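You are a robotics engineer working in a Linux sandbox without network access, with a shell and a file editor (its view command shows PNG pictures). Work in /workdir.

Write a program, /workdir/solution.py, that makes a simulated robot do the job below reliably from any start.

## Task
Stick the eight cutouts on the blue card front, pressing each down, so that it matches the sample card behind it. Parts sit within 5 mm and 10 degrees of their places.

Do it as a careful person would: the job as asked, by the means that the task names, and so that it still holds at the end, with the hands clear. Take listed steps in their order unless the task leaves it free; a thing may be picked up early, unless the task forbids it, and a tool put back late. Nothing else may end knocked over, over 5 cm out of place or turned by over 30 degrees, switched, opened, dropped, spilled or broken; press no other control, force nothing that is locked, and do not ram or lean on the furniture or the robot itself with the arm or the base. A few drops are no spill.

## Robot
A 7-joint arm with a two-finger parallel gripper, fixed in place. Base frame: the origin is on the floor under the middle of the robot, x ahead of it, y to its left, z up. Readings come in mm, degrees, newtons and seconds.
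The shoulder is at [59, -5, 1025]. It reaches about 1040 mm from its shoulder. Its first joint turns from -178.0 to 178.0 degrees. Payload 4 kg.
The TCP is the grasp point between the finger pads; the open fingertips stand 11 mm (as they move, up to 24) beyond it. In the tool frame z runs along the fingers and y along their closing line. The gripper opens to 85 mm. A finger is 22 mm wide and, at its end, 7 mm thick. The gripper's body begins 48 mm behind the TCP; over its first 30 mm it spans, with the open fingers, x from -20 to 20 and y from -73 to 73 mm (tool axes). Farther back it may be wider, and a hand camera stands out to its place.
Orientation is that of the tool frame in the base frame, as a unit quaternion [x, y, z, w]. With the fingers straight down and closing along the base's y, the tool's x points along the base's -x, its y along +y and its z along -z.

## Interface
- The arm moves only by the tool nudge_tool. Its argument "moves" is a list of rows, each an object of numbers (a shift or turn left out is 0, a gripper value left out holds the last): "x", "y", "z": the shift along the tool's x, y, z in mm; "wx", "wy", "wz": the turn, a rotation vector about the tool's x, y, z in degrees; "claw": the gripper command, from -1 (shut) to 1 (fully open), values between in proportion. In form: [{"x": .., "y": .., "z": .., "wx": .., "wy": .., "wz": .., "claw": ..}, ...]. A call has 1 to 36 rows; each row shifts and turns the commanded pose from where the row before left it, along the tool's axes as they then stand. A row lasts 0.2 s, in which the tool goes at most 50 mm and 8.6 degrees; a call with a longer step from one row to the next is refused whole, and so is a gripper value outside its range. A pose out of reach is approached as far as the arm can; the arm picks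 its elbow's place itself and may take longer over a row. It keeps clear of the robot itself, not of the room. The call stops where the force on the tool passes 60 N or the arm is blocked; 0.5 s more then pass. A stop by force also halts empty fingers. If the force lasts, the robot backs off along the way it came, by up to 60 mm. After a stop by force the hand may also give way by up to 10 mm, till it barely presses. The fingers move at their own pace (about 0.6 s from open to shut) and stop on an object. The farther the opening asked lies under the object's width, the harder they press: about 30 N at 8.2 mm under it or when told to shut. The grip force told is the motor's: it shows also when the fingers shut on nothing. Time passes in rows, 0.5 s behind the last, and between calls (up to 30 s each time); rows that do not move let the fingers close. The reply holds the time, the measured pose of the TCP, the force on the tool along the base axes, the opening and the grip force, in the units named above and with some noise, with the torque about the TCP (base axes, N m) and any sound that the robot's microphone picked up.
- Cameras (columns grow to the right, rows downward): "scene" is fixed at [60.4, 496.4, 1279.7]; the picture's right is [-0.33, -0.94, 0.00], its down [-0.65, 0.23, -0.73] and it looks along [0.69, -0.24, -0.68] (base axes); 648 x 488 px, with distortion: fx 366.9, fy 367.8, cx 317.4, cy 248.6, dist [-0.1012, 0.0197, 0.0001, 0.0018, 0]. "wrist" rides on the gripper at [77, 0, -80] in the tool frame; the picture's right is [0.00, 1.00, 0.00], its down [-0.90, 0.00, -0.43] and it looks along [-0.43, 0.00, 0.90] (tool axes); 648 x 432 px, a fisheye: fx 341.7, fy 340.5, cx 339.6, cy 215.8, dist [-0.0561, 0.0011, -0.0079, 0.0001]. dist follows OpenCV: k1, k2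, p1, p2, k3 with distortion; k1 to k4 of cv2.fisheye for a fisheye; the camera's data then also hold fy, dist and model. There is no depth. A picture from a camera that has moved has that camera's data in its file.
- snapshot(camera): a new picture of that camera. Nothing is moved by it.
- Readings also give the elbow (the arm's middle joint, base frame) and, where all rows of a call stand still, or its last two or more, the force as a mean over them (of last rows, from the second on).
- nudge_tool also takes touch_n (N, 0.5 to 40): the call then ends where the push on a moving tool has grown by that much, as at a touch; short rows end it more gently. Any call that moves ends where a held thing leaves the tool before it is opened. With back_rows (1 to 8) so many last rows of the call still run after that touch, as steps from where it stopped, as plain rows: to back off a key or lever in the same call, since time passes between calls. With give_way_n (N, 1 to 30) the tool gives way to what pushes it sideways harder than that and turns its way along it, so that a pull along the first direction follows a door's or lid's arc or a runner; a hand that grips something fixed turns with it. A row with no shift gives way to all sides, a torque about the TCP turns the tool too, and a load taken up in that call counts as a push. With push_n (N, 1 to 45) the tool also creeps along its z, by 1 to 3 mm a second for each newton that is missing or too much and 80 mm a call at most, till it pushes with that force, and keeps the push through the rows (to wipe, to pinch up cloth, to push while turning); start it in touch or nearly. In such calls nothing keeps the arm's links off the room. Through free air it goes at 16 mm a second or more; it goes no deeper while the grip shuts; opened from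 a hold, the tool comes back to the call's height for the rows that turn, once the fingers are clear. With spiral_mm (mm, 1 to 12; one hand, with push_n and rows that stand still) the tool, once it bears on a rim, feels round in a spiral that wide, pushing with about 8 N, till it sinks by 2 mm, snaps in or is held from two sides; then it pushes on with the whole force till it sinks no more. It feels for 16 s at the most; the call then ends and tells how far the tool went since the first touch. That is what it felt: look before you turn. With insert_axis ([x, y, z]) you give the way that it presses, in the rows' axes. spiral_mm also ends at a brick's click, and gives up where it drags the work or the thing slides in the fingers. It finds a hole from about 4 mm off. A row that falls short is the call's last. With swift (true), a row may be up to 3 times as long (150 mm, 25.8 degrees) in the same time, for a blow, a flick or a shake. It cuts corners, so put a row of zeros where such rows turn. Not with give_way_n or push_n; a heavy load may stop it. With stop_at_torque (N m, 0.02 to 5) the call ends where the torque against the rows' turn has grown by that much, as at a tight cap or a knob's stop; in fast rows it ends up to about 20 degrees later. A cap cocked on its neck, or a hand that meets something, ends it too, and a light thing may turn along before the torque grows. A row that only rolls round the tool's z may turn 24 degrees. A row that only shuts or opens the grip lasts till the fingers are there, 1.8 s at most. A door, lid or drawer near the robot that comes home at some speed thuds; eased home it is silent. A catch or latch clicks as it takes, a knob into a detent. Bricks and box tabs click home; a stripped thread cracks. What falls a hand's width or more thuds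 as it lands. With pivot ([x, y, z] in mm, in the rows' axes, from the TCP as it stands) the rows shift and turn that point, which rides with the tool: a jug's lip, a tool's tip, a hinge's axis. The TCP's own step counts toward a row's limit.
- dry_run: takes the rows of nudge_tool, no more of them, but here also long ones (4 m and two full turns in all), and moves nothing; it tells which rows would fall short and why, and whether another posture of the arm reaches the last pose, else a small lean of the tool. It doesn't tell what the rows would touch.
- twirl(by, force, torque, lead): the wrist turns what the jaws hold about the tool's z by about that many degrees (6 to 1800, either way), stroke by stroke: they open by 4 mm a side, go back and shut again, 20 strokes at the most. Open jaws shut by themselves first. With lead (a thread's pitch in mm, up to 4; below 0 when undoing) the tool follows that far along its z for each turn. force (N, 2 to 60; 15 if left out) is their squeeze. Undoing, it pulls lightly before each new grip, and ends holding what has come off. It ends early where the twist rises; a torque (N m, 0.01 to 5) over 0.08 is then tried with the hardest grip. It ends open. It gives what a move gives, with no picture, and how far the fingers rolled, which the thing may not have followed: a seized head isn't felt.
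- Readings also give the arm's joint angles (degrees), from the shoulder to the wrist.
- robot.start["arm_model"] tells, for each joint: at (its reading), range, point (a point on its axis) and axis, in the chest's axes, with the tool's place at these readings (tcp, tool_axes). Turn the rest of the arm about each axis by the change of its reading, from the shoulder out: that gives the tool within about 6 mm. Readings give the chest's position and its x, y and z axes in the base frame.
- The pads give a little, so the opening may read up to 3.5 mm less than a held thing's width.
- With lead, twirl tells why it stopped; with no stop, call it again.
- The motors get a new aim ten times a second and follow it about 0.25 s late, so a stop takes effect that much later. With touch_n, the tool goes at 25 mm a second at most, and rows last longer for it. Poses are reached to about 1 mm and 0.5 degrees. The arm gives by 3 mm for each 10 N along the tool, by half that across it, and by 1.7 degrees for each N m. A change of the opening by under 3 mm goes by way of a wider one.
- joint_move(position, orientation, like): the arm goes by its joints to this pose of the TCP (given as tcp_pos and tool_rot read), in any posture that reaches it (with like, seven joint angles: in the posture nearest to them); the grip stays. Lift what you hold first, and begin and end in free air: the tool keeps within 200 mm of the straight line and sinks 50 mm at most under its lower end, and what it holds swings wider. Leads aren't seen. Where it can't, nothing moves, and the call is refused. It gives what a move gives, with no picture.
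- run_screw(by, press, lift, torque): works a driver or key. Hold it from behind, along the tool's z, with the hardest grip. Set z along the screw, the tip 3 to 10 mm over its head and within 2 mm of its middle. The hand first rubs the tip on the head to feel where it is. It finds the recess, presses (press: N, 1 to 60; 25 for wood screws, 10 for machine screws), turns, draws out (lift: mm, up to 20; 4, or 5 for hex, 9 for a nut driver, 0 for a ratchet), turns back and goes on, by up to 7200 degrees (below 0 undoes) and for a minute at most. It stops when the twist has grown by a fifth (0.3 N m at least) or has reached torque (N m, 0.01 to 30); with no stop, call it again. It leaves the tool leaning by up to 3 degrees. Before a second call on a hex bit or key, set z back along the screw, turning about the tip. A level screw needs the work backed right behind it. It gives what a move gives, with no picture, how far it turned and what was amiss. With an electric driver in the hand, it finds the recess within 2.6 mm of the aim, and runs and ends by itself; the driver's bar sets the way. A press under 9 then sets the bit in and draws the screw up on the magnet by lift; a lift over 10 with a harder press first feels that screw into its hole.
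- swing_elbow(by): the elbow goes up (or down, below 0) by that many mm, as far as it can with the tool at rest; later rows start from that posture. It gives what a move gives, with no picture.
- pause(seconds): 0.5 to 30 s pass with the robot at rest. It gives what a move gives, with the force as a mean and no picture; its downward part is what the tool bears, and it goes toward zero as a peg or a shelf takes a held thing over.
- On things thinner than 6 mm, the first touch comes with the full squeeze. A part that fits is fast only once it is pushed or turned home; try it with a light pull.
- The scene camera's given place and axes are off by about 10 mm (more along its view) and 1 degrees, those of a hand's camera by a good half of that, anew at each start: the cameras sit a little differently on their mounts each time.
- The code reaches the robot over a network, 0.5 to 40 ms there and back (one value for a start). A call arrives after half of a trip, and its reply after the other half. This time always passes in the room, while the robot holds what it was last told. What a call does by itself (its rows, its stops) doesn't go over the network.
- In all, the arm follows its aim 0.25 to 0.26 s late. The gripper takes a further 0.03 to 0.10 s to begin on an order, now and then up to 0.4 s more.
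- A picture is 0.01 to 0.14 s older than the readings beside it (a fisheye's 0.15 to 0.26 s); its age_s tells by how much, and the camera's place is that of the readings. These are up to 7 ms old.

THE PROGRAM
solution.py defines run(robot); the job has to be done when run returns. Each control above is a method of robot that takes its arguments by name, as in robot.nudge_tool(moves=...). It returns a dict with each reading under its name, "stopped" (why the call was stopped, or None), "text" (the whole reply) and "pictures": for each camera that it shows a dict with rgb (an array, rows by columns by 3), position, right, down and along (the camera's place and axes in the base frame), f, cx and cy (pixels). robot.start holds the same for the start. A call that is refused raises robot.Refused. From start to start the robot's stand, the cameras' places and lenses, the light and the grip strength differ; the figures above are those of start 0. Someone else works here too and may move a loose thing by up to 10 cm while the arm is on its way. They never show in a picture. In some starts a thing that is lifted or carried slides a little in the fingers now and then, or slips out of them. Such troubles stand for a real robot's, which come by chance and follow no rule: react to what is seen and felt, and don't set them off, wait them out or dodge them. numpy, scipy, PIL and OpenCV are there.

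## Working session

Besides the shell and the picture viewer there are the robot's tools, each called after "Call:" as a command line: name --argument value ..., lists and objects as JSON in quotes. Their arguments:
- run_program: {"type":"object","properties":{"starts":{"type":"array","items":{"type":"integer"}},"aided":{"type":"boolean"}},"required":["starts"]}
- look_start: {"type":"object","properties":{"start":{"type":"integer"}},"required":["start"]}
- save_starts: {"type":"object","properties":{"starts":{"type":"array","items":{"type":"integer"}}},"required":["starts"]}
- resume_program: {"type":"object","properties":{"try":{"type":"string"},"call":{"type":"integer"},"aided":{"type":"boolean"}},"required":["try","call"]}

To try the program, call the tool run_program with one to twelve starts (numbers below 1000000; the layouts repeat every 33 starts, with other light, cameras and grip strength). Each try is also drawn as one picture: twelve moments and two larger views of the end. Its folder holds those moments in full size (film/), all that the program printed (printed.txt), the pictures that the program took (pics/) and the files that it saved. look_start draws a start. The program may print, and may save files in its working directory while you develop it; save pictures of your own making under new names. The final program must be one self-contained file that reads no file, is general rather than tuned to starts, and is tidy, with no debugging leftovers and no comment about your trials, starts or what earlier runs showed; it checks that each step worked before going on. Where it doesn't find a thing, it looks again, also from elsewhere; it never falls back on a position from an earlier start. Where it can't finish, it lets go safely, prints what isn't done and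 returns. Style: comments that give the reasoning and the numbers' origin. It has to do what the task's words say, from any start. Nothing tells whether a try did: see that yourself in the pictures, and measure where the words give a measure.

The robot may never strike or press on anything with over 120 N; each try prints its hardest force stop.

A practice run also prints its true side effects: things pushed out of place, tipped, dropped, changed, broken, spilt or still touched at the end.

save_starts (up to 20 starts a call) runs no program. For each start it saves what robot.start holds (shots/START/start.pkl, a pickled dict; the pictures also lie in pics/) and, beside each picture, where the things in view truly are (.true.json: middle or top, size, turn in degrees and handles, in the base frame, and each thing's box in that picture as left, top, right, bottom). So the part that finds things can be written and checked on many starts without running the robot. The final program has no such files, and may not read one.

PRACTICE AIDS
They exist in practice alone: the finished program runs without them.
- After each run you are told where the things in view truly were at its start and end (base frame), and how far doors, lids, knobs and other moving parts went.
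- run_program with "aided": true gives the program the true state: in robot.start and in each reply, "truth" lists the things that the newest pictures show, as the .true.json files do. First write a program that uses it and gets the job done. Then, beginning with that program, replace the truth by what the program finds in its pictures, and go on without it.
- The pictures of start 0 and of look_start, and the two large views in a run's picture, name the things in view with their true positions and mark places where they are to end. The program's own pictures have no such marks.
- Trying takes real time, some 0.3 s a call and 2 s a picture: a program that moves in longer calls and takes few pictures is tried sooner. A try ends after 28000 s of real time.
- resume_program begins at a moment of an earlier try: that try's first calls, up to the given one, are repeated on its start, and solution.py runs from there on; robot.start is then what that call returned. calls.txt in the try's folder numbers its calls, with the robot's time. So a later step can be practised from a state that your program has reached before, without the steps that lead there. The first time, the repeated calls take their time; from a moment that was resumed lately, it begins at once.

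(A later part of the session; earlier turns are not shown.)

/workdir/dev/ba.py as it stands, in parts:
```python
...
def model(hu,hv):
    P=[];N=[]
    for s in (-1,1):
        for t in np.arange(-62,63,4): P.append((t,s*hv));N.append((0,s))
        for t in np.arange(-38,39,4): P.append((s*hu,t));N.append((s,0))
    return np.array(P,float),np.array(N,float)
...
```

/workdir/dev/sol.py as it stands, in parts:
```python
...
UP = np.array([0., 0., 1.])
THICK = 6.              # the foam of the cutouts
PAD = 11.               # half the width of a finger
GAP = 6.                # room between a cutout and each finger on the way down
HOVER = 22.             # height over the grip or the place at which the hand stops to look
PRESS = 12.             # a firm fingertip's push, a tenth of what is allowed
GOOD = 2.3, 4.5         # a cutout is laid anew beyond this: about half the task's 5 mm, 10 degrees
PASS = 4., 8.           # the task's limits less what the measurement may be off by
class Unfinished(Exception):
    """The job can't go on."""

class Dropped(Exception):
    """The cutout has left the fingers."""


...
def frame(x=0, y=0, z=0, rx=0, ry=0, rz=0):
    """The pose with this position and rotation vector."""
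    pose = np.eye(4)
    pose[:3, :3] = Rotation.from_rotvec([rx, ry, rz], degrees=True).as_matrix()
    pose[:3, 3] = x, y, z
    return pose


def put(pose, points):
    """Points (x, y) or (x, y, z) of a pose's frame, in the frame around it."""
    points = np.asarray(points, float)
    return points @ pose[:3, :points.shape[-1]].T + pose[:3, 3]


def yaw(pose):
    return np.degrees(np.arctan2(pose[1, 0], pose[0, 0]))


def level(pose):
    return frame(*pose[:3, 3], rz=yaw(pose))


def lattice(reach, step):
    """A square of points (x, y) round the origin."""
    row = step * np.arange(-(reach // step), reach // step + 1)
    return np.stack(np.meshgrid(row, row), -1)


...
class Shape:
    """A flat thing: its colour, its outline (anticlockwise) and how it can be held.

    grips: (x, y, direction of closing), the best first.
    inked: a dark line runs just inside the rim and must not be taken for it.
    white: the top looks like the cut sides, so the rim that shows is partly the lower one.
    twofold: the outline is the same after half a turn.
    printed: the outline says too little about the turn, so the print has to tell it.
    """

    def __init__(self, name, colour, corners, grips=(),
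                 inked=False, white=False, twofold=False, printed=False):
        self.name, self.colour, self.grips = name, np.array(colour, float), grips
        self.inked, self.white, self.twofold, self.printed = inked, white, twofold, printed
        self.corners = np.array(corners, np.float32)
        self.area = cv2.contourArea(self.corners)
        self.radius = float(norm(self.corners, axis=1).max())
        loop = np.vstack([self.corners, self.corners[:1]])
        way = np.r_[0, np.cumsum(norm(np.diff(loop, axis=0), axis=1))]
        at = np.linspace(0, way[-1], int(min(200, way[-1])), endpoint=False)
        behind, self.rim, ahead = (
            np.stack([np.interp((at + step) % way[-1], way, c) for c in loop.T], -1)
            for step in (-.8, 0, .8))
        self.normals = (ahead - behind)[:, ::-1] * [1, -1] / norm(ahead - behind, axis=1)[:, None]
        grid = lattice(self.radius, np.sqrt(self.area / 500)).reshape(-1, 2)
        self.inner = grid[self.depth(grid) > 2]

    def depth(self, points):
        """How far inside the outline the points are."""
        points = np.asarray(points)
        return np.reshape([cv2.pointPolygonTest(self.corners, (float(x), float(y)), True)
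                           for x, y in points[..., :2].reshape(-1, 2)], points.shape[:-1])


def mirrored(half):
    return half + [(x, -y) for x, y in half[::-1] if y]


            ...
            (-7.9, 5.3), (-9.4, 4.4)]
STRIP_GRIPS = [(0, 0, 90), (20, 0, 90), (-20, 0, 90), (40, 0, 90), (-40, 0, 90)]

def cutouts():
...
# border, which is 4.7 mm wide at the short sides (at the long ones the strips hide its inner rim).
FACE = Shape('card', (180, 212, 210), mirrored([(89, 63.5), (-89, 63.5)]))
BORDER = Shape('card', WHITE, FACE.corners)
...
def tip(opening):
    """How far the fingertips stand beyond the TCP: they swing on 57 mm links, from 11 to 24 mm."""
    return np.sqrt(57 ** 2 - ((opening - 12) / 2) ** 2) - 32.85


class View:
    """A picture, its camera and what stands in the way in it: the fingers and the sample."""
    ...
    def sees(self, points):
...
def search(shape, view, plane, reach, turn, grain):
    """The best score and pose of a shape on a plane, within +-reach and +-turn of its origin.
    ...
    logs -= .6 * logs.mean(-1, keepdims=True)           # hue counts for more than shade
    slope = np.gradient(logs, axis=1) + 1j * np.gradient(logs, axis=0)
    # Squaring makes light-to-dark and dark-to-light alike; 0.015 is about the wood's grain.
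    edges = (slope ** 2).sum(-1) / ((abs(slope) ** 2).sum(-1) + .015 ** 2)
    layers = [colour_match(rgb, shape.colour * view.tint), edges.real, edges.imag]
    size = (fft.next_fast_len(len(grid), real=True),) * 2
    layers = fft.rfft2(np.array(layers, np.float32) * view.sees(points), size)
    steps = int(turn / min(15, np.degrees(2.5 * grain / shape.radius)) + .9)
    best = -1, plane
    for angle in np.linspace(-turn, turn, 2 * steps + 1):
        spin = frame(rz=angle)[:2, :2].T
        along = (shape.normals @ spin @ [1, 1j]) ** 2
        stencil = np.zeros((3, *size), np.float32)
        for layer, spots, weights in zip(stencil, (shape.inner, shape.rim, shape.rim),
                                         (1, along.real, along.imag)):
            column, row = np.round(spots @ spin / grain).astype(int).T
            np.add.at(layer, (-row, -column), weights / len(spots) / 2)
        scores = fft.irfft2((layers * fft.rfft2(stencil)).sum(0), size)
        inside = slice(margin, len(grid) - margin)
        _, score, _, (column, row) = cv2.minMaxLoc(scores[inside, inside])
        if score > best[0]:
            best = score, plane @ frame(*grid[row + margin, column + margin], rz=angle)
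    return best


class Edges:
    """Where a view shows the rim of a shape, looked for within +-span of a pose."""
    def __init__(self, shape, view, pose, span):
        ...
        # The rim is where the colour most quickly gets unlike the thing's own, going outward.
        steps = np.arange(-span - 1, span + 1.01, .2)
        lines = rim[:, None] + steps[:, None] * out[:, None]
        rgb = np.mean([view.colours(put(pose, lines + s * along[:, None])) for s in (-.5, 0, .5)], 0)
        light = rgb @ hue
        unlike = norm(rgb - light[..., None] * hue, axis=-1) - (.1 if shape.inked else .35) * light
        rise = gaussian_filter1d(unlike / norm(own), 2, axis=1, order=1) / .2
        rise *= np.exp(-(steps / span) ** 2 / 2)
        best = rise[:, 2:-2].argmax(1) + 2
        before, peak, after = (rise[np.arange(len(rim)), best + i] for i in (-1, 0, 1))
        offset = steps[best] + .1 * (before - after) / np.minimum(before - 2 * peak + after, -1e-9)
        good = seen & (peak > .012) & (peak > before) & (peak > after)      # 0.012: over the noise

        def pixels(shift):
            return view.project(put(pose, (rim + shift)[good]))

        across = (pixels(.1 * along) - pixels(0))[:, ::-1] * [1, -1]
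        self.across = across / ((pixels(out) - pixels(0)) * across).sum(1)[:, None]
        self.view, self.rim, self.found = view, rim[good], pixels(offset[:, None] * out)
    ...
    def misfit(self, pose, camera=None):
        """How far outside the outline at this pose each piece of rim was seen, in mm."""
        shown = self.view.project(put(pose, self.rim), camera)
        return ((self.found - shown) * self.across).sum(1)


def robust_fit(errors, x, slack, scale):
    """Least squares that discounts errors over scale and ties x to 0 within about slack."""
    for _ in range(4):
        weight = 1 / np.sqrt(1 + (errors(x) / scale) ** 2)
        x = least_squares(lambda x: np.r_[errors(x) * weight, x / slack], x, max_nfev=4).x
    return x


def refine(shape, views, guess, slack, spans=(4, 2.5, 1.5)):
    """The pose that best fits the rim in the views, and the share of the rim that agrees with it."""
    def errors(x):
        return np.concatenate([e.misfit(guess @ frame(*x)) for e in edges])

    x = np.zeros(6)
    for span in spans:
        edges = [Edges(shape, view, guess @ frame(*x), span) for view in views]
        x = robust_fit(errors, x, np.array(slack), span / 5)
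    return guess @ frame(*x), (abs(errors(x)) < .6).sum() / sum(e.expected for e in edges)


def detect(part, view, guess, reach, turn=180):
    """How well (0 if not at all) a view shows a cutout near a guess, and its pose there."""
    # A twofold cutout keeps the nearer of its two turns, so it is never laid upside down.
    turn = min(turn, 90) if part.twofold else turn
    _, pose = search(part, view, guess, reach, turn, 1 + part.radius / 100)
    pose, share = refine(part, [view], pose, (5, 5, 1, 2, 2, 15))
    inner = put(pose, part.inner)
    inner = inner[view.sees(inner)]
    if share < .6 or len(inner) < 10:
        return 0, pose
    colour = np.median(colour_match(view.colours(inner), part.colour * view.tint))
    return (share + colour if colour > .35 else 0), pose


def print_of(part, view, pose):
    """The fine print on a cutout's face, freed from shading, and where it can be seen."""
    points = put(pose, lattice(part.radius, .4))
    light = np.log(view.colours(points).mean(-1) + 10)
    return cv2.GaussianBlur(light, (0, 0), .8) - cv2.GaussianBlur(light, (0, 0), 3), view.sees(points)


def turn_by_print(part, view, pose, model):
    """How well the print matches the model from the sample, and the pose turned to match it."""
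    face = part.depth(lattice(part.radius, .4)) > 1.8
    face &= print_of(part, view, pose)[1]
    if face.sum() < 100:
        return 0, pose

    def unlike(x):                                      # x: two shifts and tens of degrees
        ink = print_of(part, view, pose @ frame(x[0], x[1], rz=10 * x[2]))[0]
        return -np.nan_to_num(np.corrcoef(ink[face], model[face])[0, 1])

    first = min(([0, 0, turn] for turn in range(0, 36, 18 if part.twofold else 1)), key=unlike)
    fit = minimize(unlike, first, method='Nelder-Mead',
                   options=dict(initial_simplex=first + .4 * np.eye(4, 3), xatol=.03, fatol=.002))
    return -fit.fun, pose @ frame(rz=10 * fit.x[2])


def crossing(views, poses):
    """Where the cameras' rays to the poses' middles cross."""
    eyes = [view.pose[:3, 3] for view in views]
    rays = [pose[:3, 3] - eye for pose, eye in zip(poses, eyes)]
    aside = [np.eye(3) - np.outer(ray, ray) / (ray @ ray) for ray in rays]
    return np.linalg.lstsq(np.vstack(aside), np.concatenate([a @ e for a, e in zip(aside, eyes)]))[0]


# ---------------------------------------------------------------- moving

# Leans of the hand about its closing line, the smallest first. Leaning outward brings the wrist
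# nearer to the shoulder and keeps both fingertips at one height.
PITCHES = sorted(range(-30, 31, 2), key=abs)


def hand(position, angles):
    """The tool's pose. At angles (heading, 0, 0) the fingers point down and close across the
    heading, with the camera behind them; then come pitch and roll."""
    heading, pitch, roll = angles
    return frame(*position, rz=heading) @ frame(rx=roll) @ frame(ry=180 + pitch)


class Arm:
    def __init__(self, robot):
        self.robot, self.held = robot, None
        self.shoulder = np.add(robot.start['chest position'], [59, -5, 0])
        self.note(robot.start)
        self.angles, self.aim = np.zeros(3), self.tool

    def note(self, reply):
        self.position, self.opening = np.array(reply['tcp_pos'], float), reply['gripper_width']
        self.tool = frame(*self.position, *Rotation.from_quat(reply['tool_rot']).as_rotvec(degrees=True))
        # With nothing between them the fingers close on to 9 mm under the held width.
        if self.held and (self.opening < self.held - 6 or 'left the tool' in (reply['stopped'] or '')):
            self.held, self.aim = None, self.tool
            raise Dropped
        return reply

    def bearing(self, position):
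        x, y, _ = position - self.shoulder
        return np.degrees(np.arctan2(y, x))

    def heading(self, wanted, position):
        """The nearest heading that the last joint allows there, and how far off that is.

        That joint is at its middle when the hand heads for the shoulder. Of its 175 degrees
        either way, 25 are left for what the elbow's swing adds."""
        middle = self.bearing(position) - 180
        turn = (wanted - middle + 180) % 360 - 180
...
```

View /workdir/dev/v.png

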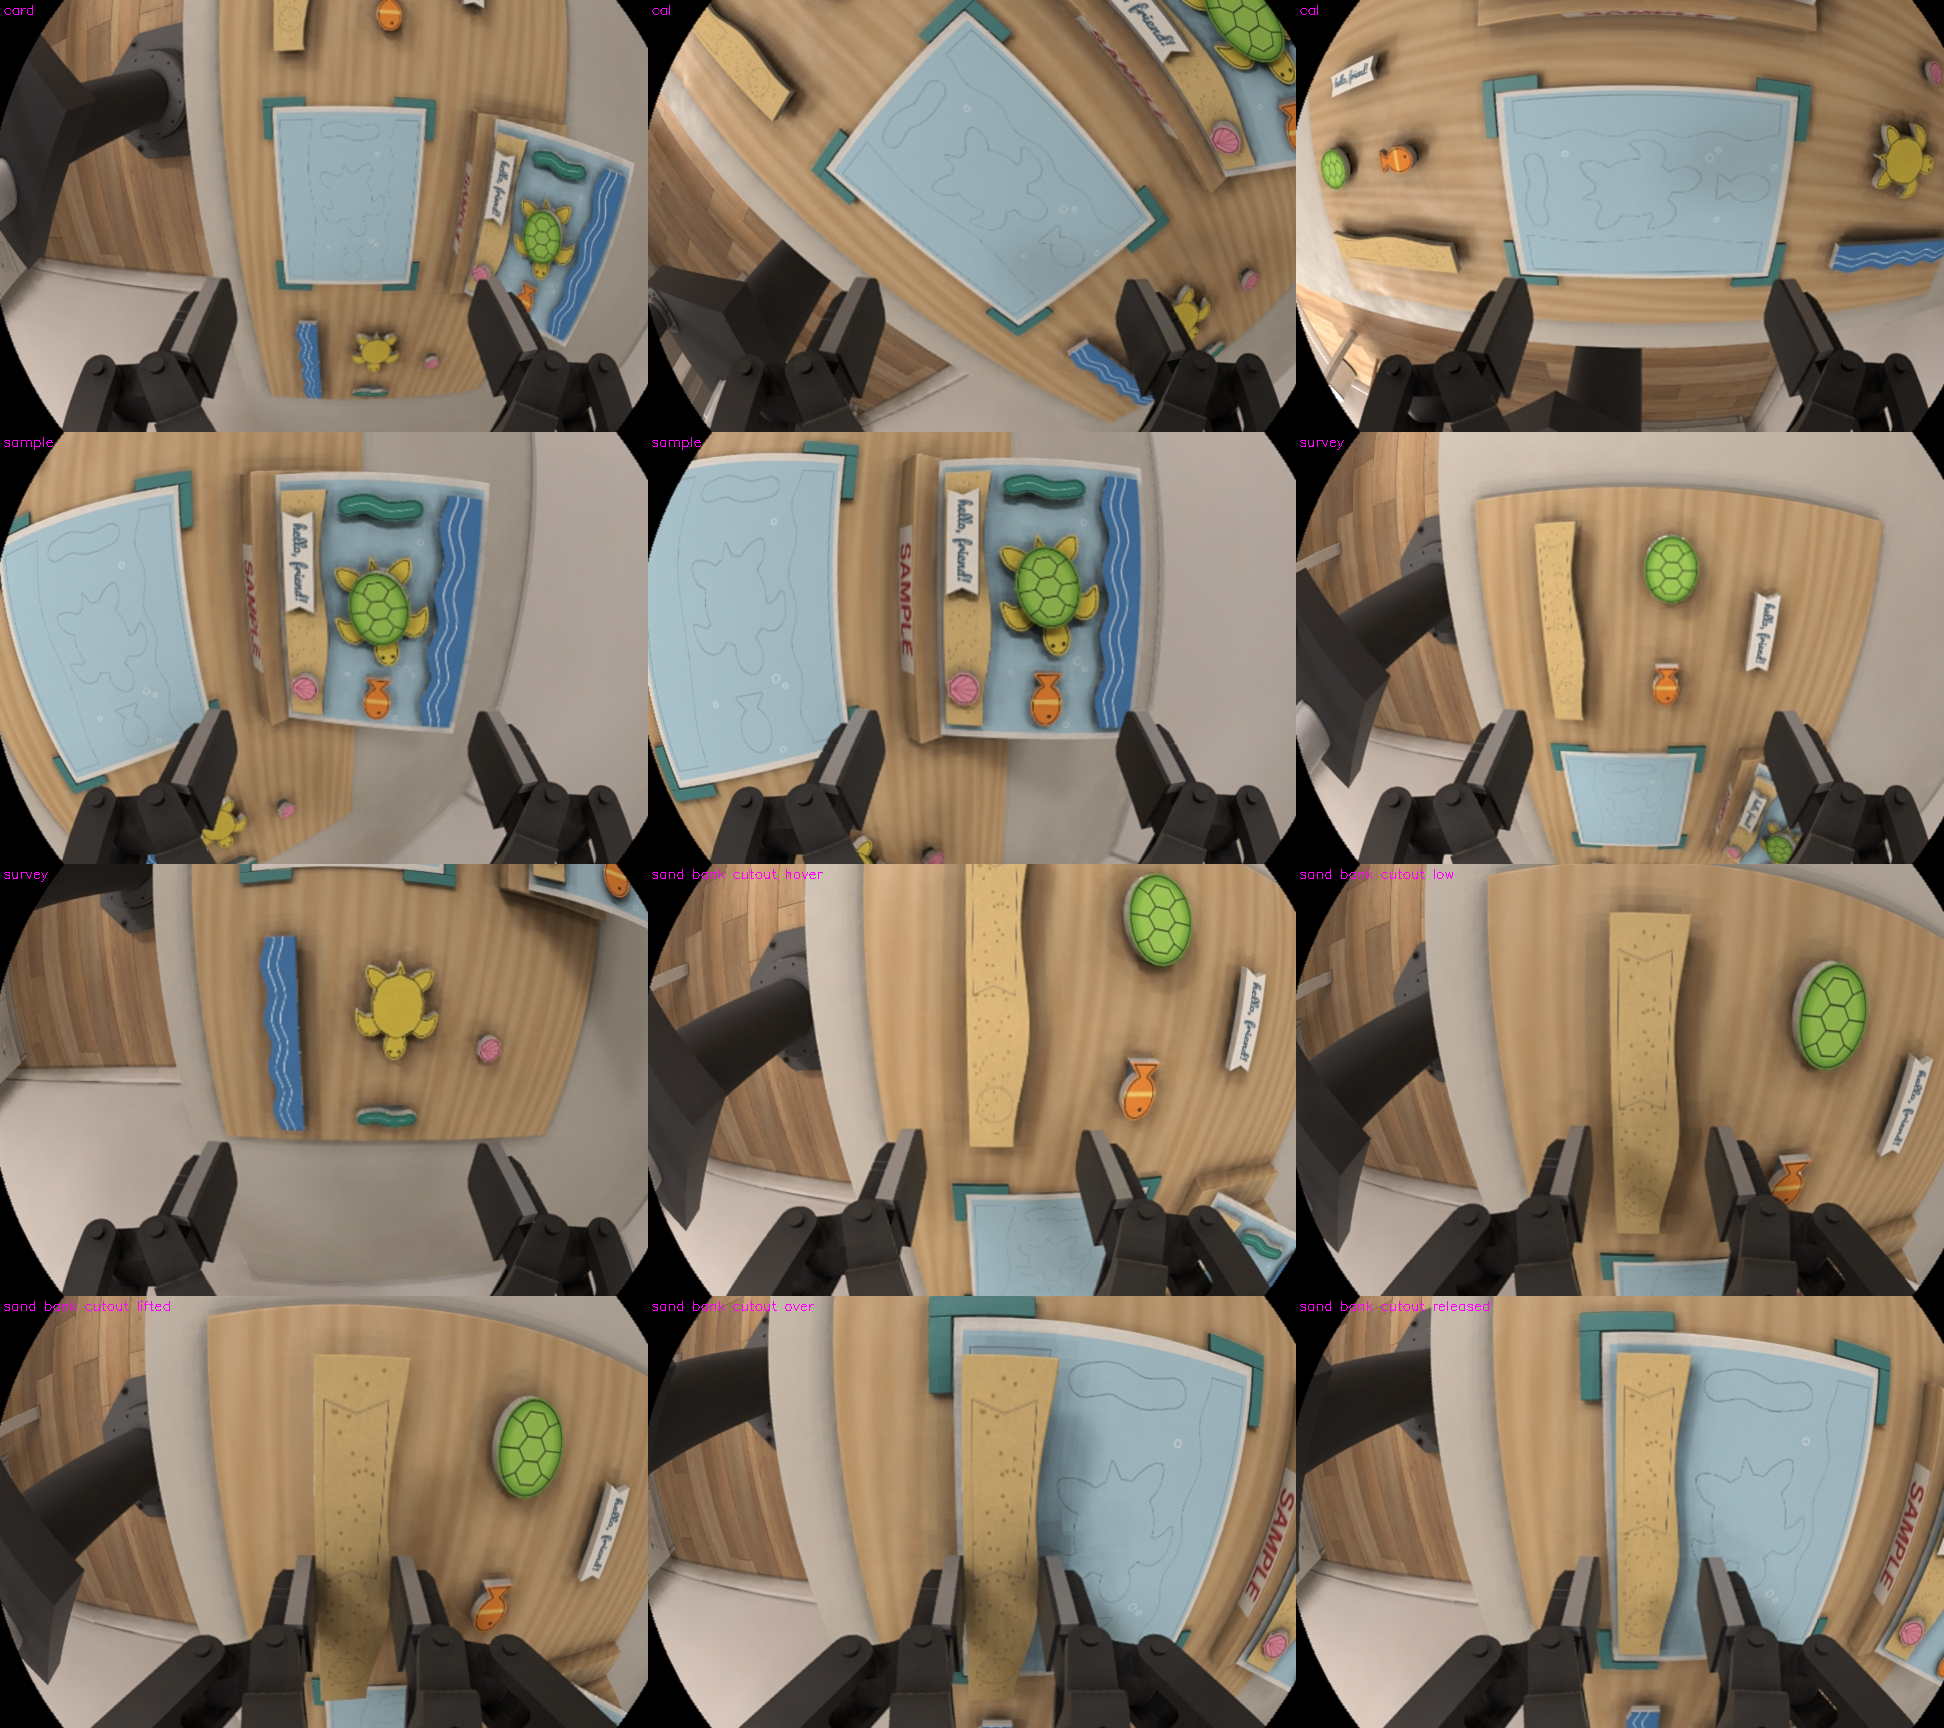

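```bash
cd /workdir/dev; cp sol.py sol_half.py; python - <<'EOF'
src=open('sol_half.py').read()
head=src[:src.index('# ---------------------------------------------------------------- moving')]
head=head.replace('''class Dropped(Exception):
    """The cutout has left the fingers."""
''','''class Mishap(Exception):
    """A step went wrong and has to be done again."""
''')
head=head.replace('''PRESS = 12. ''','''CRUISE = 50.            # the TCP's height over the card on its way: 14 mm clear of two layers
PRESS = 12. ''')
head=head.replace('''def lattice(reach, step):''','''def raised(pose, height):
    """The pose moved up or down to this height."""
    return frame(z=height - pose[2, 3]) @ pose


def best(results):
    """Of some (score, pose), the one with the highest score."""
    return max(results, key=lambda result: result[0])


def lattice(reach, step):''')
head=head.replace('''    def __init__(self, name, colour, corners, grips=(),
                 inked=False, white=False, twofold=False, printed=False):
        self.name, self.colour, self.grips = name, np.array(colour, float), grips
        self.inked, self.white, self.twofold, self.printed = inked, white, twofold, printed
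''','''    def __init__(self, colour, corners, inked=False, white=False):
        self.colour, self.inked, self.white = np.array(colour, float), inked, white
''')
head=head.replace('''    """A flat thing: its colour, its outline (anticlockwise) and how it can be held.

    grips: (x, y, direction of closing), the best first.
    inked: a dark line runs just inside the rim and must not be taken for it.
    white: the top looks like the cut sides, so the rim that shows is partly the lower one.
    twofold: the outline is the same after half a turn.
    printed: the outline says too little about the turn, so the print has to tell it.
    """''','''    """A flat thing: its colour and its outline (anticlockwise).

    inked: a dark line runs just inside the rim and must not be taken for it.
    white: the top looks like the cut sides, so the rim that shows is partly the lower one.
    """''')
head=head.replace('''def mirrored(half):''','''class Cutout(Shape):
    """A shape to be laid, and what is known of it so far.

    grips: (x, y, direction of closing), the best first.
    twofold: the outline is the same after half a turn.
    printed: the outline says too little about the turn, so the print has to tell it.
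    """

    def __init__(self, name, colour, corners, grips, twofold=False, printed=False, **looks):
        super().__init__(colour, corners, **looks)
        self.name, self.grips, self.twofold, self.printed = name, grips, twofold, printed
        self.grain = 1 + self.radius / 100      # of the coarse search: finer for small shapes
        self.pose = None                        # where it was last seen
        self.place = self.model = None          # from the sample: its pose on the card, its print
        self.under = []                         # from the sample: the cutouts that it lies on
        self.pressed = False
        self.failures = np.zeros(len(grips))    # of each grip, since the cutout was last lifted


def mirrored(half):''')
head=head.replace("        Shape('","        Cutout('").replace("Shape('card', ","Shape(")
head=head.replace("STRIP_GRIPS = [(0, 0, 90), (20, 0, 90), (-20, 0, 90), (40, 0, 90), (-40, 0, 90)]","STRIP_GRIPS = [(x, 0, 90) for x in (0, 30, -30, 62, -62)]")
head=head.replace("\n              STRIP","\n               STRIP").replace("\n              [(0","\n               [(0").replace("\n              [(23","\n               [(23").replace("\n              inked","\n               inked").replace("\n              white","\n               white")
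head=head.replace("    best = -1, plane\n","    results = []\n").replace('''        if score > best[0]:
            best = score, plane @ frame(*grid[row + margin, column + margin], rz=angle)
    return best
''','''        results.append((score, plane @ frame(*grid[row + margin, column + margin], rz=angle)))
    return best(results)
''')
head=head.replace("best = rise[:, 2:-2].argmax(1) + 2","top = rise[:, 2:-2].argmax(1) + 2").replace("best + i]","top + i]").replace("steps[best]","steps[top]")
head=head.replace('''    """The pose that best fits the rim in the views, and the share of the rim that agrees with it."""''','''    """The pose that best fits the rim in the views, after the share of the rim that agrees."""''')
head=head.replace("    return guess @ frame(*x), (abs(errors(x)) < .6).sum() / sum(e.expected for e in edges)","    return (abs(errors(x)) < .6).sum() / sum(e.expected for e in edges), guess @ frame(*x)")
head=head.replace("turn, 1 + part.radius / 100)\n    pose, share = refine","turn, part.grain)\n    share, pose = refine")
head=head.replace('''def crossing(views, poses):''','''def recognise(part, view, guess, reach, turn=180):
    """A cutout's pose in a close view, or None."""
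    score, pose = detect(part, view, guess, reach, turn)
    if score and part.printed:
        # The right turn correlates by over 0.7, wrong ones by about 0.5 at most.
        match, pose = turn_by_print(part, view, pose)
        score *= match > .6
    return pose if score else None


def at_height(view, pose, height):
    """The level pose that looks the same in the view but lies at a known height."""
    eye, ray = view.pose[:3, 3], pose[:3, 3] - view.pose[:3, 3]
    return frame(*eye + ray * (height - eye[2]) / ray[2], rz=yaw(pose))


def crossing(views, poses):''')
head=head.replace("def turn_by_print(part, view, pose, model):","def turn_by_print(part, view, pose):").replace("ink[face], model[face]","ink[face], part.model[face]")
tail='''# ---------------------------------------------------------------- moving

def hand(position, angles):
    """The tool's pose. At angles (heading, 0, 0) the fingers point down and close across the
    heading, with the camera behind them; then come pitch and roll."""
    heading, pitch, roll = angles
    return frame(*position, rz=heading) @ frame(rx=roll) @ frame(ry=180 + pitch)


def hull(opening):
    """Points all over the fingers, their knuckles, the gripper's body and the camera."""
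    boxes = [((0, 0, 0), (PAD, opening / 2 + 10, tip(opening))),
             ((0, 0, -55), (20, opening / 3 + 45, 25)),
             ((0, 0, -130), (45, 45, 50)),
             ((77, 0, -80), (25, 25, 20))]
    cube = np.array(list(itertools.product((-1, 0, 1), repeat=3)))
    return np.vstack([middle + cube * half for middle, half in boxes])


class Arm:
    def __init__(self, robot):
        self.robot, self.angles, self.held = robot, np.zeros(3), None
        self.shoulder = np.add(robot.start['chest position'], [59, -5, 0])
        self.note(robot.start)

    def note(self, reply):
        """Take in the readings of a reply."""
        self.position, self.opening = np.array(reply['tcp_pos'], float), reply['gripper_width']
        turn = Rotation.from_quat(reply['tool_rot'])
        self.tool = frame(*self.position, *turn.as_rotvec(degrees=True))
        heading, roll, pitch = (turn * Rotation.from_rotvec([0, np.pi, 0])).as_euler('ZXY', True)
        reached = np.array([self.heading(heading, self.position, 180), pitch, roll])
        # A move cut short leaves the aim where the tool is. Else the commanded angles are kept:
        # chasing the last half degree would only work the play in the joints.
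        stopped = reply.get('stopped') or ''
        if stopped or abs(reached - self.angles).max() > 1:
            self.angles = reached
        # With nothing between them the fingers close on to 9 mm under the held width.
        if self.held and (self.opening < self.held - 6 or 'left the tool' in stopped):
            self.held = None
            raise Mishap('it slipped out of the fingers')
        return reply

    def bearing(self, position):
        x, y, _ = position - self.shoulder
        return np.degrees(np.arctan2(y, x))

    def heading(self, wanted, position, limit=150):
        """The nearest heading that the last joint allows there.

        That joint is at its middle when the hand heads for the shoulder. Of its 175 degrees
        either way, 25 are left for what the elbow's swing adds."""
        middle = self.bearing(position) - 180
        return middle + np.clip((wanted - middle + 180) % 360 - 180, -limit, limit)

    def overreach(self, position, angles):
        """The level shift by which a pose is too far out.

        The wrist is 310 mm behind the TCP and gets 730 mm from the shoulder, arm stretched."""
        wrist = put(hand(position, angles), [0, 0, -310]) - self.shoulder
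        room = np.sqrt(max(722 ** 2 - wrist[2] ** 2, 0))
        return wrist * [1, 1, 0] * max(1 - room / norm(wrist[:2]), 0)

    def reaches(self, position, angles):
        return not self.overreach(position, angles).any()

    def unfold(self, position, angles):
        """Go there in the plain elbow-up posture, which heading() and overreach() count on."""
        bearing = self.bearing(position)
        self.note(self.robot.joint_move(
            position=position.tolist(),
            orientation=Rotation.from_matrix(hand(position, angles)[:3, :3]).as_quat().tolist(),
            like=[float(q) for q in (bearing, 35, 0, 70, 0, 75, 180 - bearing + angles[0])]))

    def go(self, position, angles=None, opening=None, step=30., **options):
        """Move in a straight line and come to rest; True if the arm was stopped on the way."""
        angles = self.angles if angles is None else np.array(angles, float)
        shift, turn = position - self.position, angles - self.angles
        count = int(max(norm(shift) / step, abs(turn).sum() / 8)) + 1
        if count > 34:                                  # a call has 36 rows at most
            return (self.go(position - shift / 2, angles - turn / 2, opening, step, **options)
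                    or self.go(position, angles, opening, step, **options))
        rows, last = [], hand(self.position, self.angles)
        for left in np.linspace(1, 0, count + 1)[1:]:
            spot, turned = position - left * shift, angles - left * turn
            goal = hand(spot - self.overreach(spot, turned), turned)
            change, last = inv(last) @ goal, goal
            row = np.r_[change[:3, 3], Rotation.from_matrix(change[:3, :3]).as_rotvec(degrees=True)]
            rows.append(dict(zip(('x', 'y', 'z', 'wx', 'wy', 'wz'), row.tolist())))
        if opening is not None:
            rows[0]['claw'] = opening / 42.5 - 1
        self.angles = angles
        # Two still rows let the arm settle before the moment that the next picture shows.
        reply = self.note(self.robot.nudge_tool(moves=rows + [{'x': 0}] * 2, **options))
        return bool(reply['stopped'])

    def touch(self, position):
        """Creep there; True if something was met. The stop comes 2 mm late at this pace."""
        return self.go(position, step=1.5, touch_n=4)

    def grip(self, opening):
        self.note(self.robot.nudge_tool(moves=[{'claw': float(np.clip(opening / 42.5 - 1, -1, 1))}]))

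    def push(self, force):
        """Push along the fingers for about two seconds; the force that was felt."""
        reply = self.note(self.robot.nudge_tool(moves=[{'x': 0}] * 10, push_n=force))
        return abs(reply['ft_force'][2])

    def release(self):
        self.held = None
        self.grip(self.opening + 8)


class Grip:
    """One way to hold a cutout, turned by 0 or 180 degrees and leaning about the closing line.

    Leaning outward brings the wrist nearer to the shoulder and keeps both fingertips level."""

    def __init__(self, part, rank, flip, pitch):
        x, y, closing = part.grips[rank]
        jaw = frame(x, y, -THICK, rz=closing - 90 + flip)
        along, across, _ = put(inv(jaw), part.rim).T
        between = across[abs(along) < PAD]
        self.jaw = jaw @ frame(0, (between.max() + between.min()) / 2)
        self.rank, self.pitch, self.width = rank, pitch, np.ptp(between)
        self.opening = min(self.width + 2 * GAP, 85.)

    def stance(self, arm, pose):
        """The TCP's position and angles with the cutout at this pose."""
        jaw = pose @ self.jaw
        angles = np.array([arm.heading(yaw(jaw), jaw[:3, 3]), self.pitch, 0])
        # A leaning pad holds with its lower corner, so that goes nearer to the middle.
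        pad = [-np.clip(.3 * self.pitch, -5, 5), 0, tip(self.width)]
        position = jaw[:3, 3] - put(hand((0, 0, 0), angles), pad)
        # The fingertips end just over what the cutout lies on, to hold all of its thickness.
        lean = np.radians(abs(self.pitch))
        position[2] = jaw[2, 3] + .4 + tip(self.width) * np.cos(lean) + PAD * np.sin(lean)
        return position, angles

    def crowding(self, pose, others):
        """The share of the fingers' room that other cutouts take, with the cutout at this pose."""
        room = put(pose @ self.jaw, [(x, side * (self.width / 2 + y)) for side in (-1, 1)
                                     for x in np.linspace(-PAD, PAD, 5) for y in (2, 7, GAP + 7)])
        return sum((other.depth(put(inv(other.pose), room)) > 0).mean()
                   for other in others if other.pose[2, 3] > room[0, 2] + THICK / 2)


# ---------------------------------------------------------------- the job

class Job:
    def __init__(self, robot):
        self.robot, self.arm, self.parts = robot, Arm(robot), cutouts()
        self.mount = inv(self.arm.tool) @ View(robot.start['pictures']['wrist']).pose
        self.card = self.sample = None
        self.tint = np.ones(3)

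    # ---- getting about and looking

    def clear(self, position, angles, opening=85):
        """Whether the hand keeps off the sample, its two layers of cutouts and its stand."""
        if self.sample is None:
            return True
        x, y, z = put(inv(self.sample) @ hand(position, angles), hull(opening)).T
        return not ((abs(x) < 105) & (y < 75) & (-150 < z) & (z < 18)).any()

    def travel(self, position, angles, opening=None):
        """Go up, across and down; by way of the air over the card if the sample is in between."""
        arm = self.arm
        start, end = (np.r_[spot[:2], max(spot[2], self.card[2, 3] + CRUISE)]
                      for spot in (arm.position, position))
        stopped = start[2] > arm.position[2] + 1 and arm.go(start, step=10)
        if not all(self.clear(*way, max(arm.opening, opening or 0)) for way in
                   zip(np.linspace(start, end, 20), np.linspace(arm.angles, angles, 20))):
            stopped = stopped or arm.go(put(self.card, [0, 0, 150]), (arm.angles + angles) / 2)
        stopped = stopped or arm.go(end, angles, opening)
        if opening is not None and abs(arm.opening - opening) > 3 and not stopped:
            arm.grip(opening)
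        if stopped or (end[2] > position[2] + 1 and arm.go(position, angles)):
            raise Mishap('the arm was stopped on its way')

    def vantage(self, point, distance, sight, heading, pitch=0, roll=0):
        """The TCP's position and angles for a view of a point, leaning outward as reach needs.

        sight is the angle between the line of sight and the fingers; the picture spans from -11
        to 62 degrees, and the fingertips show at 40."""
        heading = self.arm.heading(heading, point)
        outward, sight = np.radians([self.arm.bearing(point) - heading, sight])
        for back, lean in itertools.product((0, 40, 80), range(0, 40, 2)):
            angles = np.array([heading, pitch - lean * np.cos(outward), roll + lean * np.sin(outward)])
            ray = (distance + back) * np.array([-np.sin(sight), 0, np.cos(sight)])
            position = point - put(hand((0, 0, 0), angles), self.mount[:3, 3] + ray)
            if self.arm.reaches(position, angles) and self.clear(position, angles):
                return position, angles
        raise Mishap('there is no place to look from')

    def look(self):
        picture = self.robot.snapshot(camera='wrist')['pictures']['wrist']
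        view = View(picture, self.arm.tool, self.arm.opening)
        view.pose, view.tint, view.sample = view.tool @ self.mount, self.tint, self.sample
        return view

    def look_at(self, point, distance, sight=16, turn=0, pitch=0, roll=0):
        """A view with open fingers, heading along the card or turned from that."""
        self.travel(*self.vantage(point, distance, sight, yaw(self.card) + turn, pitch, roll), 85)
        return self.look()

    # ---- the card and the sample

    def room_views(self):
        """The fixed camera's view, then the hand's, from the height at which it started."""
        yield View(self.robot.snapshot(camera='scene')['pictures']['scene'])
        for bearing in (0, 45, -45, 90, -90):
            spot = put(frame(rz=bearing), [450, 0, self.robot.start['tcp_pos'][2]])
            self.arm.unfold(spot, (bearing - 90, 0, 0))
            self.arm.go(spot, opening=85)
            yield self.look()

    def find_card(self):
        """Find the card roughly. Its size tells its distance, so heights of tables are tried."""
        for view in self.room_views():
            score, card = best(search(FACE, view, frame(500, 0, height), 550, 90, 5)
                               for height in range(620, 900, 30))
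            if score < .6:
                continue
            # The card's top is the side away from the robot, where the sample stands.
            if card[:3, 1] @ (card[:3, 3] - self.arm.shoulder) < 0:
                card = card @ frame(rz=180)
            # From afar the height may be 70 mm too low, so the first stop is a high one.
            position, angles = self.vantage(card[:3, 3], 370, 16, yaw(card))
            self.arm.unfold(position, angles)
            self.arm.go(position, angles, 85)
            view = self.look()
            _, card = best(search(FACE, view, card @ frame(z=rise), 150, 20, 3)
                           for rise in range(-60, 121, 10))
            share, card = refine(BORDER, [view], card, (10, 10, 10, 2, 2, 10), (6, 4, 3))
            if share > .6:
                self.card = level(card)
                return
        raise Unfinished('the blue card was not found')

    def upright(self, point):
        """The TCP's position and angles that set the shut fingertips on a point of the card."""
        for lean in range(0, 30, 2):
            angles = np.array([self.arm.heading(yaw(self.card), point), 0, lean])
            position = point - put(hand((0, 0, 0), angles), [0, 0, tip(0)])
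            if self.arm.reaches(position + 30 * UP, angles):
                return position, angles
        raise Unfinished('the card is out of reach')

    def feel_card(self):
        """Touch the card: the camera, still uncalibrated, may be 20 mm off in its height."""
        position, angles = self.upright(self.card[:3, 3])
        self.travel(position + 35 * UP, angles, 0)
        if not self.arm.touch(position - 30 * UP):
            raise Mishap('the card was not felt where it was seen')
        self.card[2, 3] += self.arm.position[2] - position[2]

    def calibrate(self):
        """Fit the camera's mount and the card's pose to the card's border in several views.

        Turns of the hand tell the mount's offset from the card's, shifts tell its turn, and
        leans and distances tell its depth."""
        edges, colours = [], []
        for x, y, distance, turn, roll in ((0, 0, 200, -180, 0), (-60, 0, 190, -90, 0),
                                           (60, 0, 190, -90, 0), (0, -60, 200, 0, 0),
                                           (0, 20, 200, 0, 30), (0, 60, 300, 0, 0)):
            view = self.look_at(put(self.card, (x, y)), distance, 16, turn, 0, roll)
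            _, seen = best(search(FACE, view, self.card @ frame(z=rise), 40, 5, 2)
                           for rise in range(-20, 21, 5))
            edges.append(Edges(BORDER, view, refine(BORDER, [view], seen, [10] * 6)[1], 1.5))
            face = put(seen, FACE.inner)
            colours.append(view.colours(face[view.sees(face)]))

        def errors(x):
            card, mount = self.card @ frame(x[0], x[1], rz=x[2]), self.mount @ frame(*x[3:])
            return np.concatenate([e.misfit(card, e.view.tool @ mount) for e in edges])

        x = np.zeros(9)
        for scale in (10, .4):
            x = robust_fit(errors, x, 20, scale)
        if (abs(errors(x)) < .6).sum() < .6 * sum(e.expected for e in edges):
            raise Mishap('the views of the card disagree')
        self.card, self.mount = self.card @ frame(x[0], x[1], rz=x[2]), self.mount @ frame(*x[3:])
        # The card's known colour gives the cast of light and camera; clipped pixels don't count.
        colours = np.vstack(colours)
        cast = colours[colours.max(1) <= max(245, np.percentile(colours.max(1), 5))] / FACE.colour
        self.tint = np.median(cast / cast.mean(1, keepdims=True), axis=0)

    def find_sample(self):
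        """Find the card of the same size that leans on its stand behind the blue one."""
        for y, distance, roll in ((60, 300, 0), (120, 300, 25), (120, 360, 10)):
            view = self.look_at(put(self.card, (0, y)), distance, 18, roll=roll)
            planes = [self.card @ frame(0, foot, rx=lean) @ frame(0, 70)
                      for lean in range(30, 76, 5) for foot in range(80, 181, 7)]
            leads = sorted((search(BORDER, view, plane, 40, 0, 2) for plane in planes),
                           key=lambda lead: -lead[0])
            share, sample = best(refine(BORDER, [view], lead, [10] * 6, (6, 4, 3))
                                 for _, lead in leads[:5])
            if share > .6:
                return sample
        raise Mishap('the sample card was not found')

    def read_sample(self):
        """Read each cutout's place and layer from two close views of the sample."""
        self.sample = None
        sample = self.find_sample()
        lean = np.degrees(np.arccos(sample[2, 2]))
        views = [self.look_at(sample[:3, 3], 215, 19, 0, pitch, lean - 5) for pitch in (0, 15)]
        share, sample = refine(BORDER, views, sample, [10] * 6, (6, 4, 2.5, 1.5))
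        if share < .6:
            raise Mishap('the sample card could not be measured')
        # Between the two layers' heights, a view from the front shifts a cutout by little.
        seen = {part: search(part, views[1], sample @ frame(z=1.5 * THICK), 75,
                             90 if part.twofold else 180, part.grain)[1] for part in self.parts}
        for part, other in itertools.permutations(self.parts, 2):
            if other.area > part.area and other not in part.under and other.depth(
                    put(inv(seen[other]), seen[part][:3, 3])) > 0:
                part.under.append(other)
                # The lower cutout is known by the colour of what stays uncovered.
                other.inner = other.inner[
                    part.depth(put(inv(seen[part]) @ seen[other], other.inner)) < -1]
        for part in self.parts:
            guess = sample @ raised(inv(sample) @ seen[part], THICK * (1 + len(part.under)))
            share, pose = refine(part, views, guess, (5, 5, .01, .01, .01, 10))
            if share < .5:
                raise Mishap(f'the {part.name} was not found on the sample')
            part.place, part.model = level(inv(sample) @ pose), print_of(part, views[1], pose)[0]
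        self.sample = sample
        self.parts.sort(key=lambda part: (len(part.under), -part.area))

    def prepare(self):
        for _ in range(3):
            try:
                self.find_card()
                self.feel_card()
                self.calibrate()
                self.read_sample()
                self.survey()
                return
            except Mishap as mishap:
                print(f'Starting again: {mishap}.')
                self.arm.go(self.arm.position + 100 * UP)
        raise Unfinished('the card and the sample could not be measured')

    def track_card(self, view):
        """Follow the card, which has a little play in its holders, or find it if it was moved."""
        share, card = refine(BORDER, [view], self.card, (2, 2, .01, .01, .01, 1), (3, 2, 1.5))
        if share < .5:
            view = self.look_at(self.card[:3, 3], 300)
            _, card = search(BORDER, view, self.card, 120, 45, 2)
            share, card = refine(BORDER, [view], card, (5, 5, .01, .01, .01, 5))
        if share < .5:
            raise Mishap('the card is out of sight')
        for part in self.parts:
            if part.pressed:
                part.pose = card @ inv(self.card) @ part.pose
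        self.card = raised(level(card), self.card[2, 3])

    # ---- the cutouts

    def wide_view(self, x, y, turn=0):
        """A view of about 400 x 400 mm round a point of the card's plane, and where to search."""
        plane = self.card @ frame(x, y, 8)      # between a cutout on the board and one on a post
        return self.look_at(plane[:3, 3], 250, 18, turn), plane

    def survey(self):
        """Note where the cutouts lie on either side of the card."""
        views = [self.wide_view(x, 30) for x in (220, -220)]
        for part in self.parts:
            score, pose = best(detect(part, view, plane, 150) for view, plane in views)
            part.pose = level(pose) if score else None

    def leads(self, part):
        """Places where a cutout may be: where it was, then what ever new wide views show."""
        last = np.zeros(2)
        if part.pose is not None:
            last = put(inv(self.card), part.pose[:3, 3])[:2]
            yield part.pose
        spots = sorted(itertools.product((-360, -200, 0, 200, 360), (-30, 110)),
                       key=lambda spot: norm(spot - last))
        for turn, spot in itertools.product((-180, -90), [last] + spots):
            try:
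                view, plane = self.wide_view(*spot, turn)
            except Mishap:
                continue
            score, pose = detect(part, view, plane, 180)
            if score:
                yield level(pose)

    def find(self, part):
        """Measure a cutout from nearly straight above, and return that view."""
        distance = 160 + part.radius / 3
        sight = max(10, np.degrees(part.radius / distance) - 7)     # all of it in the picture
        for tries, guess in enumerate(self.leads(part)):
            for _ in range(3):
                view = self.look_at(guess[:3, 3], distance, sight, -90 * (tries % 3))
                pose = recognise(part, view, guess, 15, 30)
                if pose is None:
                    pose = recognise(part, view, guess, 120)
                if pose is None:
                    break
                centred, guess = norm((pose - guess)[:2, 3]) < 15, level(pose)
                if centred:
                    part.pose = guess
                    return view
        raise Unfinished(f'the {part.name} was not found')

    def fits(self, part, view, limits):
        """Whether a cutout, as just seen in this view, is within limits of its place."""
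        if FACE.depth(put(inv(self.card), part.pose[:3, 3])) < 0:
            return False
        self.track_card(view)
        goal = self.card @ part.place
        off = inv(goal) @ at_height(view, part.pose, goal[2, 3])
        return norm(off[:2, 3]) < limits[0] and abs(yaw(off)) < limits[1]

    def choose_grip(self, part):
        """The best grip that the arm can make both where the cutout lies and at its place."""
        arm, ends, options = self.arm, (part.pose, self.card @ part.place), []
        others = [other for other in self.parts if other is not part and other.pose is not None]
        for rank, flip in itertools.product(range(len(part.grips)), (0, 180)):
            for pitch in sorted(range(-30, 31, 2), key=abs):
                grip = Grip(part, rank, flip, pitch)
                stances = [grip.stance(arm, pose) for pose in ends]
                if all(arm.reaches(position + 40 * UP, angles)
                       and self.clear(position, angles, grip.opening) for position, angles in stances):
                    break
            else:
                continue
            # What the last joint can't turn at the place is left to a second grip.
            short = [abs((yaw(pose @ grip.jaw) - angles[0] + 180) % 360 - 180)
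                     for pose, (_, angles) in zip(ends, stances)]
            if short[0] < 1:
                # One rank down is worth 10 degrees of lean, or a finger brushing a neighbour.
                cost = (rank + abs(pitch) / 10 + short[1] + 5 * part.failures[rank] + flip / 1000
                        + 30 * sum(grip.crowding(pose, others) for pose in ends))
                options.append((-cost, grip))
        if not options:
            raise Unfinished(f'the {part.name} is out of reach')
        return best(options)[1]

    def pick(self, part, grip, above):
        """Grip a cutout that was just seen in the view from above."""
        arm = self.arm
        position, angles = grip.stance(arm, part.pose)
        self.travel(position + HOVER * UP, angles, grip.opening)
        # This second, slanted view gives the height, and shows that the cutout is still there.
        near = self.look()
        pose = recognise(part, near, part.pose, 20, 20)
        if pose is None:
            raise Mishap('it is not between the fingers')
        pose[:3, 3] = crossing([above, near], [part.pose, pose])
        share, pose = refine(part, [above, near], pose, (2, 2, 2, 3, 3, .01 if part.printed else 5))
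        if share < .5:
            raise Mishap('it has moved')
        position, angles = grip.stance(arm, pose)
        arm.go(position + 12 * UP, angles)
        if arm.go(position, step=3, touch_n=4):
            if arm.position[2] > position[2] + 3:
                raise Mishap('a finger met something beside it')
            # The fingers stand on the surface, and they get longer as they close.
            arm.go(arm.position + (.5 + tip(grip.width) - tip(arm.opening)) * UP)
        # 9 mm under the width is the full squeeze; should it slip, the fingers show it.
        arm.grip(grip.width - 9)
        if abs(arm.opening - grip.width) > 4:
            arm.grip(grip.opening)
            raise Mishap('the fingers did not close on it')
        part.pose, arm.held = pose, arm.opening

    def put_down(self, part, grip):
        """Carry the held cutout to its place and let it go there."""
        arm, goal = self.arm, self.card @ part.place
        hold = inv(arm.tool) @ part.pose
        try:
            position, angles = grip.stance(arm, goal)
            self.travel(position + HOVER * UP, angles)
            # Closing may have turned it and it may have slid since, so measure it in the hand.
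            view, expected = self.look(), arm.tool @ hold
            seen = recognise(part, view, expected, 20, 25)
            seen = at_height(view, expected if seen is None else seen, expected[2, 3])
            hold = inv(arm.tool) @ seen
            angles[0] = arm.heading(arm.angles[0] + yaw(goal) - yaw(seen), position)
            position = goal[:3, 3] - put(frame(rz=angles[0] - arm.angles[0]),
                                         seen[:3, 3] - arm.position)
            arm.go(position + 12 * UP, angles)
            if not arm.touch(position - 5 * UP):
                raise Mishap('it did not touch the card')
            arm.release()
        finally:
            part.pose = raised(level(arm.tool @ hold), goal[2, 3])

    def press(self, part):
        """Press a cutout down with the shut fingertips: a strip in its middle and at both ends."""
        arm, pose = self.arm, raised(part.pose, (self.card @ part.place)[2, 3])
        for x in (0, -.7, .7) if part.radius > 50 else (0,):
            position, angles = self.upright(put(pose, (x * part.radius, 0)))
            self.travel(position + 10 * UP, angles, 0)
            touched = arm.touch(position - 4 * UP)
            force = arm.push(PRESS) if touched else 0
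            height = arm.position[2] - position[2]
            arm.go(arm.position + 12 * UP, step=3)
            if force < PRESS / 2 or abs(height) > THICK / 3:
                return False
        return True

    def let_go(self):
        """Set down whatever is still held, straight below."""
        try:
            if self.arm.held:
                self.arm.touch(np.r_[self.arm.position[:2], self.card[2, 3] - 10])
                self.arm.release()
        except Mishap:
            pass                                # it has slipped out by itself

    def lay(self, part):
        """Look at a cutout and do what it needs next, until it is pressed down in its place."""
        flat, moves = True, 0
        for _ in range(20):
            try:
                view = self.find(part)
                # Neither peel off a pressed cutout nor go on for ever for the sake of a millimetre.
                if flat and self.fits(part, view, PASS if part.pressed or moves > 3 else GOOD):
                    if part.pressed:
                        return
                    part.pressed = flat = self.press(part)
                else:
                    part.pressed, grip = False, self.choose_grip(part)
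                    part.failures[grip.rank] += 1
                    self.pick(part, grip, view)
                    part.failures[:], flat = 0, True
                    self.put_down(part, grip)
                    moves += 1
            except Mishap as mishap:
                print(f'Trying the {part.name} again: {mishap}.')
                self.let_go()
        raise Unfinished(f'the {part.name} would not stay in its place')

    def strays(self, parts):
        """Those of the cutouts that a view of the whole card doesn't show in their places."""
        view, strays = self.look_at(self.card[:3, 3], 200), []
        for part in parts:
            pose = recognise(part, view, part.pose, 15, 30)
            if pose is not None:
                part.pose = level(pose)
            if pose is None or not self.fits(part, view, PASS):
                strays.append(part)
        return strays

    def assemble(self):
        """Lay all cutouts, the lower layer first, then once more those that were disturbed."""
        todo = self.parts
        for _ in range(3):
            for part in todo:
                try:
                    if all(other.pressed for other in part.under):
                        self.lay(part)
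                except Unfinished as trouble:
                    part.pressed = False
                    print(f'Going on with the others: {trouble}.')
            strays = self.strays([part for part in self.parts if part.pressed])
            todo = [part for part in self.parts if part in strays or not part.pressed]
            if not todo:
                return
        raise Unfinished('not in place: ' + ', '.join(part.name for part in todo))


def run(robot):
    job = Job(robot)
    try:
        job.prepare()
        job.assemble()
        # The last look was from above with open fingers, so the hand is clear already.
        print('All eight cutouts are pressed down in their places.')
    except (Unfinished, Mishap, robot.Refused) as trouble:
        left = ', '.join(part.name for part in job.parts if not part.pressed) or 'the last check'
        print(f'Stopped: {trouble}. Not done: {left}.')
        job.let_go()
        job.arm.go(job.arm.position + 60 * UP)
'''
open('sol.py','w').write(head+tail)
EOF
cat > shim.py <<'EOF'


# ================================================================ DEV SHIM
import pickle, time, traceback
np.set_printoptions(precision=1, suppress=True, linewidth=200)
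LOG=[]; TRUTH={}
class Spy:
    def __init__(s,robot): s.r=robot; s.start=robot.start; s.Refused=robot.Refused; s.t=0
    def __getattr__(s,n):
        f=getattr(s.r,n)
        def g(**k):
            r=f(**k); s.last=r
            if 'time' in r: s.t=r['time']
            if 'out of reach' in r['text']: print('   SHORT',r['text'][:300])
            if r['stopped'] and 'touch_n' not in k: print('   STOP',r['stopped'])
            if n=='snapshot':
                s.truth=r.get('truth') or []; TRUTH.update({t['name']:t for t in s.truth})
            return r
        return g
def tpose(part):
    t=TRUTH.get(part.name+' cutout')
    return None if t is None else frame(*(np.array(t['centre'])+[0,0,3]),rz=t['yaw'])
def dif(a,b):
    if a is None or b is None: return None
    d=inv(a)@b; return np.r_[d[:3,3],yaw(d)]
def wrap(cls,name,after):
    f=getattr(cls,name)
    def g(self,*a,**k):
        r=f(self,*a,**k); after(self,r,*a,**k); return r
    setattr(cls,name,g)
def _look(j,v):
    pic=dict(v.lens); pic['rgb']=cv2.imencode('.png',pic['rgb'])[1]
    tag='/'.join(f.name for f in traceback.extract_stack() if f.name not in('g','_look','look_at','run','_run','<module>','<listcomp>'))[-40:]
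    LOG.append(dict(pic=pic,truth=j.robot.truth,p=v.tool[:3,3],R=v.tool[:3,:3],w=v.opening,tag=tag+' '+CUR[0],mount=j.mount,tint=j.tint,sample=j.sample,card=j.card))
CUR=['']
wrap(Job,'look',_look)
wrap(Job,'find_card',lambda j,r:print('card',j.card[:3,3],yaw(j.card)))
wrap(Job,'feel_card',lambda j,r:print('felt',j.card[:3,3]))
wrap(Job,'calibrate',lambda j,r:print('cal',j.card[:3,3],round(yaw(j.card),2),'mount',j.mount[:3,3],'tint',j.tint*100))
wrap(Job,'read_sample',lambda j,r:print('sample',(inv(j.card)@j.sample)[:3,3],' '.join(p.name[-5:]+str(dif(np.eye(4),p.place)) for p in j.parts)))
wrap(Job,'survey',lambda j,r:print('survey',' '.join(p.name[-5:]+str(dif(tpose(p),p.pose)) for p in j.parts)))
def _fits(j,r,p,v,lim):
    if FACE.depth(put(inv(j.card),p.pose[:3,3]))<0: return
    g=j.card@p.place; print('  fits',p.name,r,'seen',dif(g,at_height(v,p.pose,g[2,3])),'true',dif(g,tpose(p)),'card',j.card[:2,3],round(yaw(j.card),1))
wrap(Job,'fits',_fits)
def _pick(j,r,p,g,v): print(f'{j.robot.t:.0f}s pick',p.name,'rank',g.rank,'angles',j.arm.angles,'err',dif(tpose(p),p.pose),'width %.1f/%.1f'%(j.arm.opening,g.width))
wrap(Job,'pick',_pick)
wrap(Arm,'push',lambda a,r,f:print('  push',r,a.robot.last['ft_force'],a.position[2]))
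_lay=Job.lay
def lay(j,p): CUR[0]=p.name; return _lay(j,p)
Job.lay=lay
_rec=recognise
def recognise(part,view,guess,reach,turn=180):
    r=_rec(part,view,guess,reach,turn)
    if r is None: print('  not recognised',part.name,reach,'log',len(LOG)-1,'guess off',dif(tpose(part),guess))
    elif reach==20 and turn==25: print('  hand: seen',dif(guess,at_height(view,r,guess[2,3])),'true',dif(guess,tpose(part)),TRUTH.get(part.name+' cutout',{}).get('tilt'))
    return r
_run=run
def run(robot):
    spy=Spy(robot); t0=time.process_time()
    try: _run(spy)
    finally:
        print('robot time',spy.t,'cpu',round(time.process_time()-t0),'pictures',len(LOG))
        for i in range(0,len(LOG),30): pickle.dump(LOG[i:i+30],open(f'log{i//30}.pkl','wb'))
EOF
cat sol.py shim.py > ../solution.py; python -c "
import sol; print(len(open('sol.py').read().splitlines()))"; awk 'length>100' sol.py
```

```text
1001
            seen &= norm(pixels - [self.lens['cx'], self.lens['cy']], axis=-1) < .94 * self.lens['f']
        rgb = np.mean([view.colours(put(pose, lines + s * along[:, None])) for s in (-.5, 0, .5)], 0)
    return cv2.GaussianBlur(light, (0, 0), .8) - cv2.GaussianBlur(light, (0, 0), 3), view.sees(points)
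    return np.linalg.lstsq(np.vstack(aside), np.concatenate([a @ e for a, e in zip(aside, eyes)]))[0]
        self.note(self.robot.nudge_tool(moves=[{'claw': float(np.clip(opening / 42.5 - 1, -1, 1))}]))
            angles = np.array([heading, pitch - lean * np.cos(outward), roll + lean * np.sin(outward)])
                       and self.clear(position, angles, grip.opening) for position, angles in stances):
```

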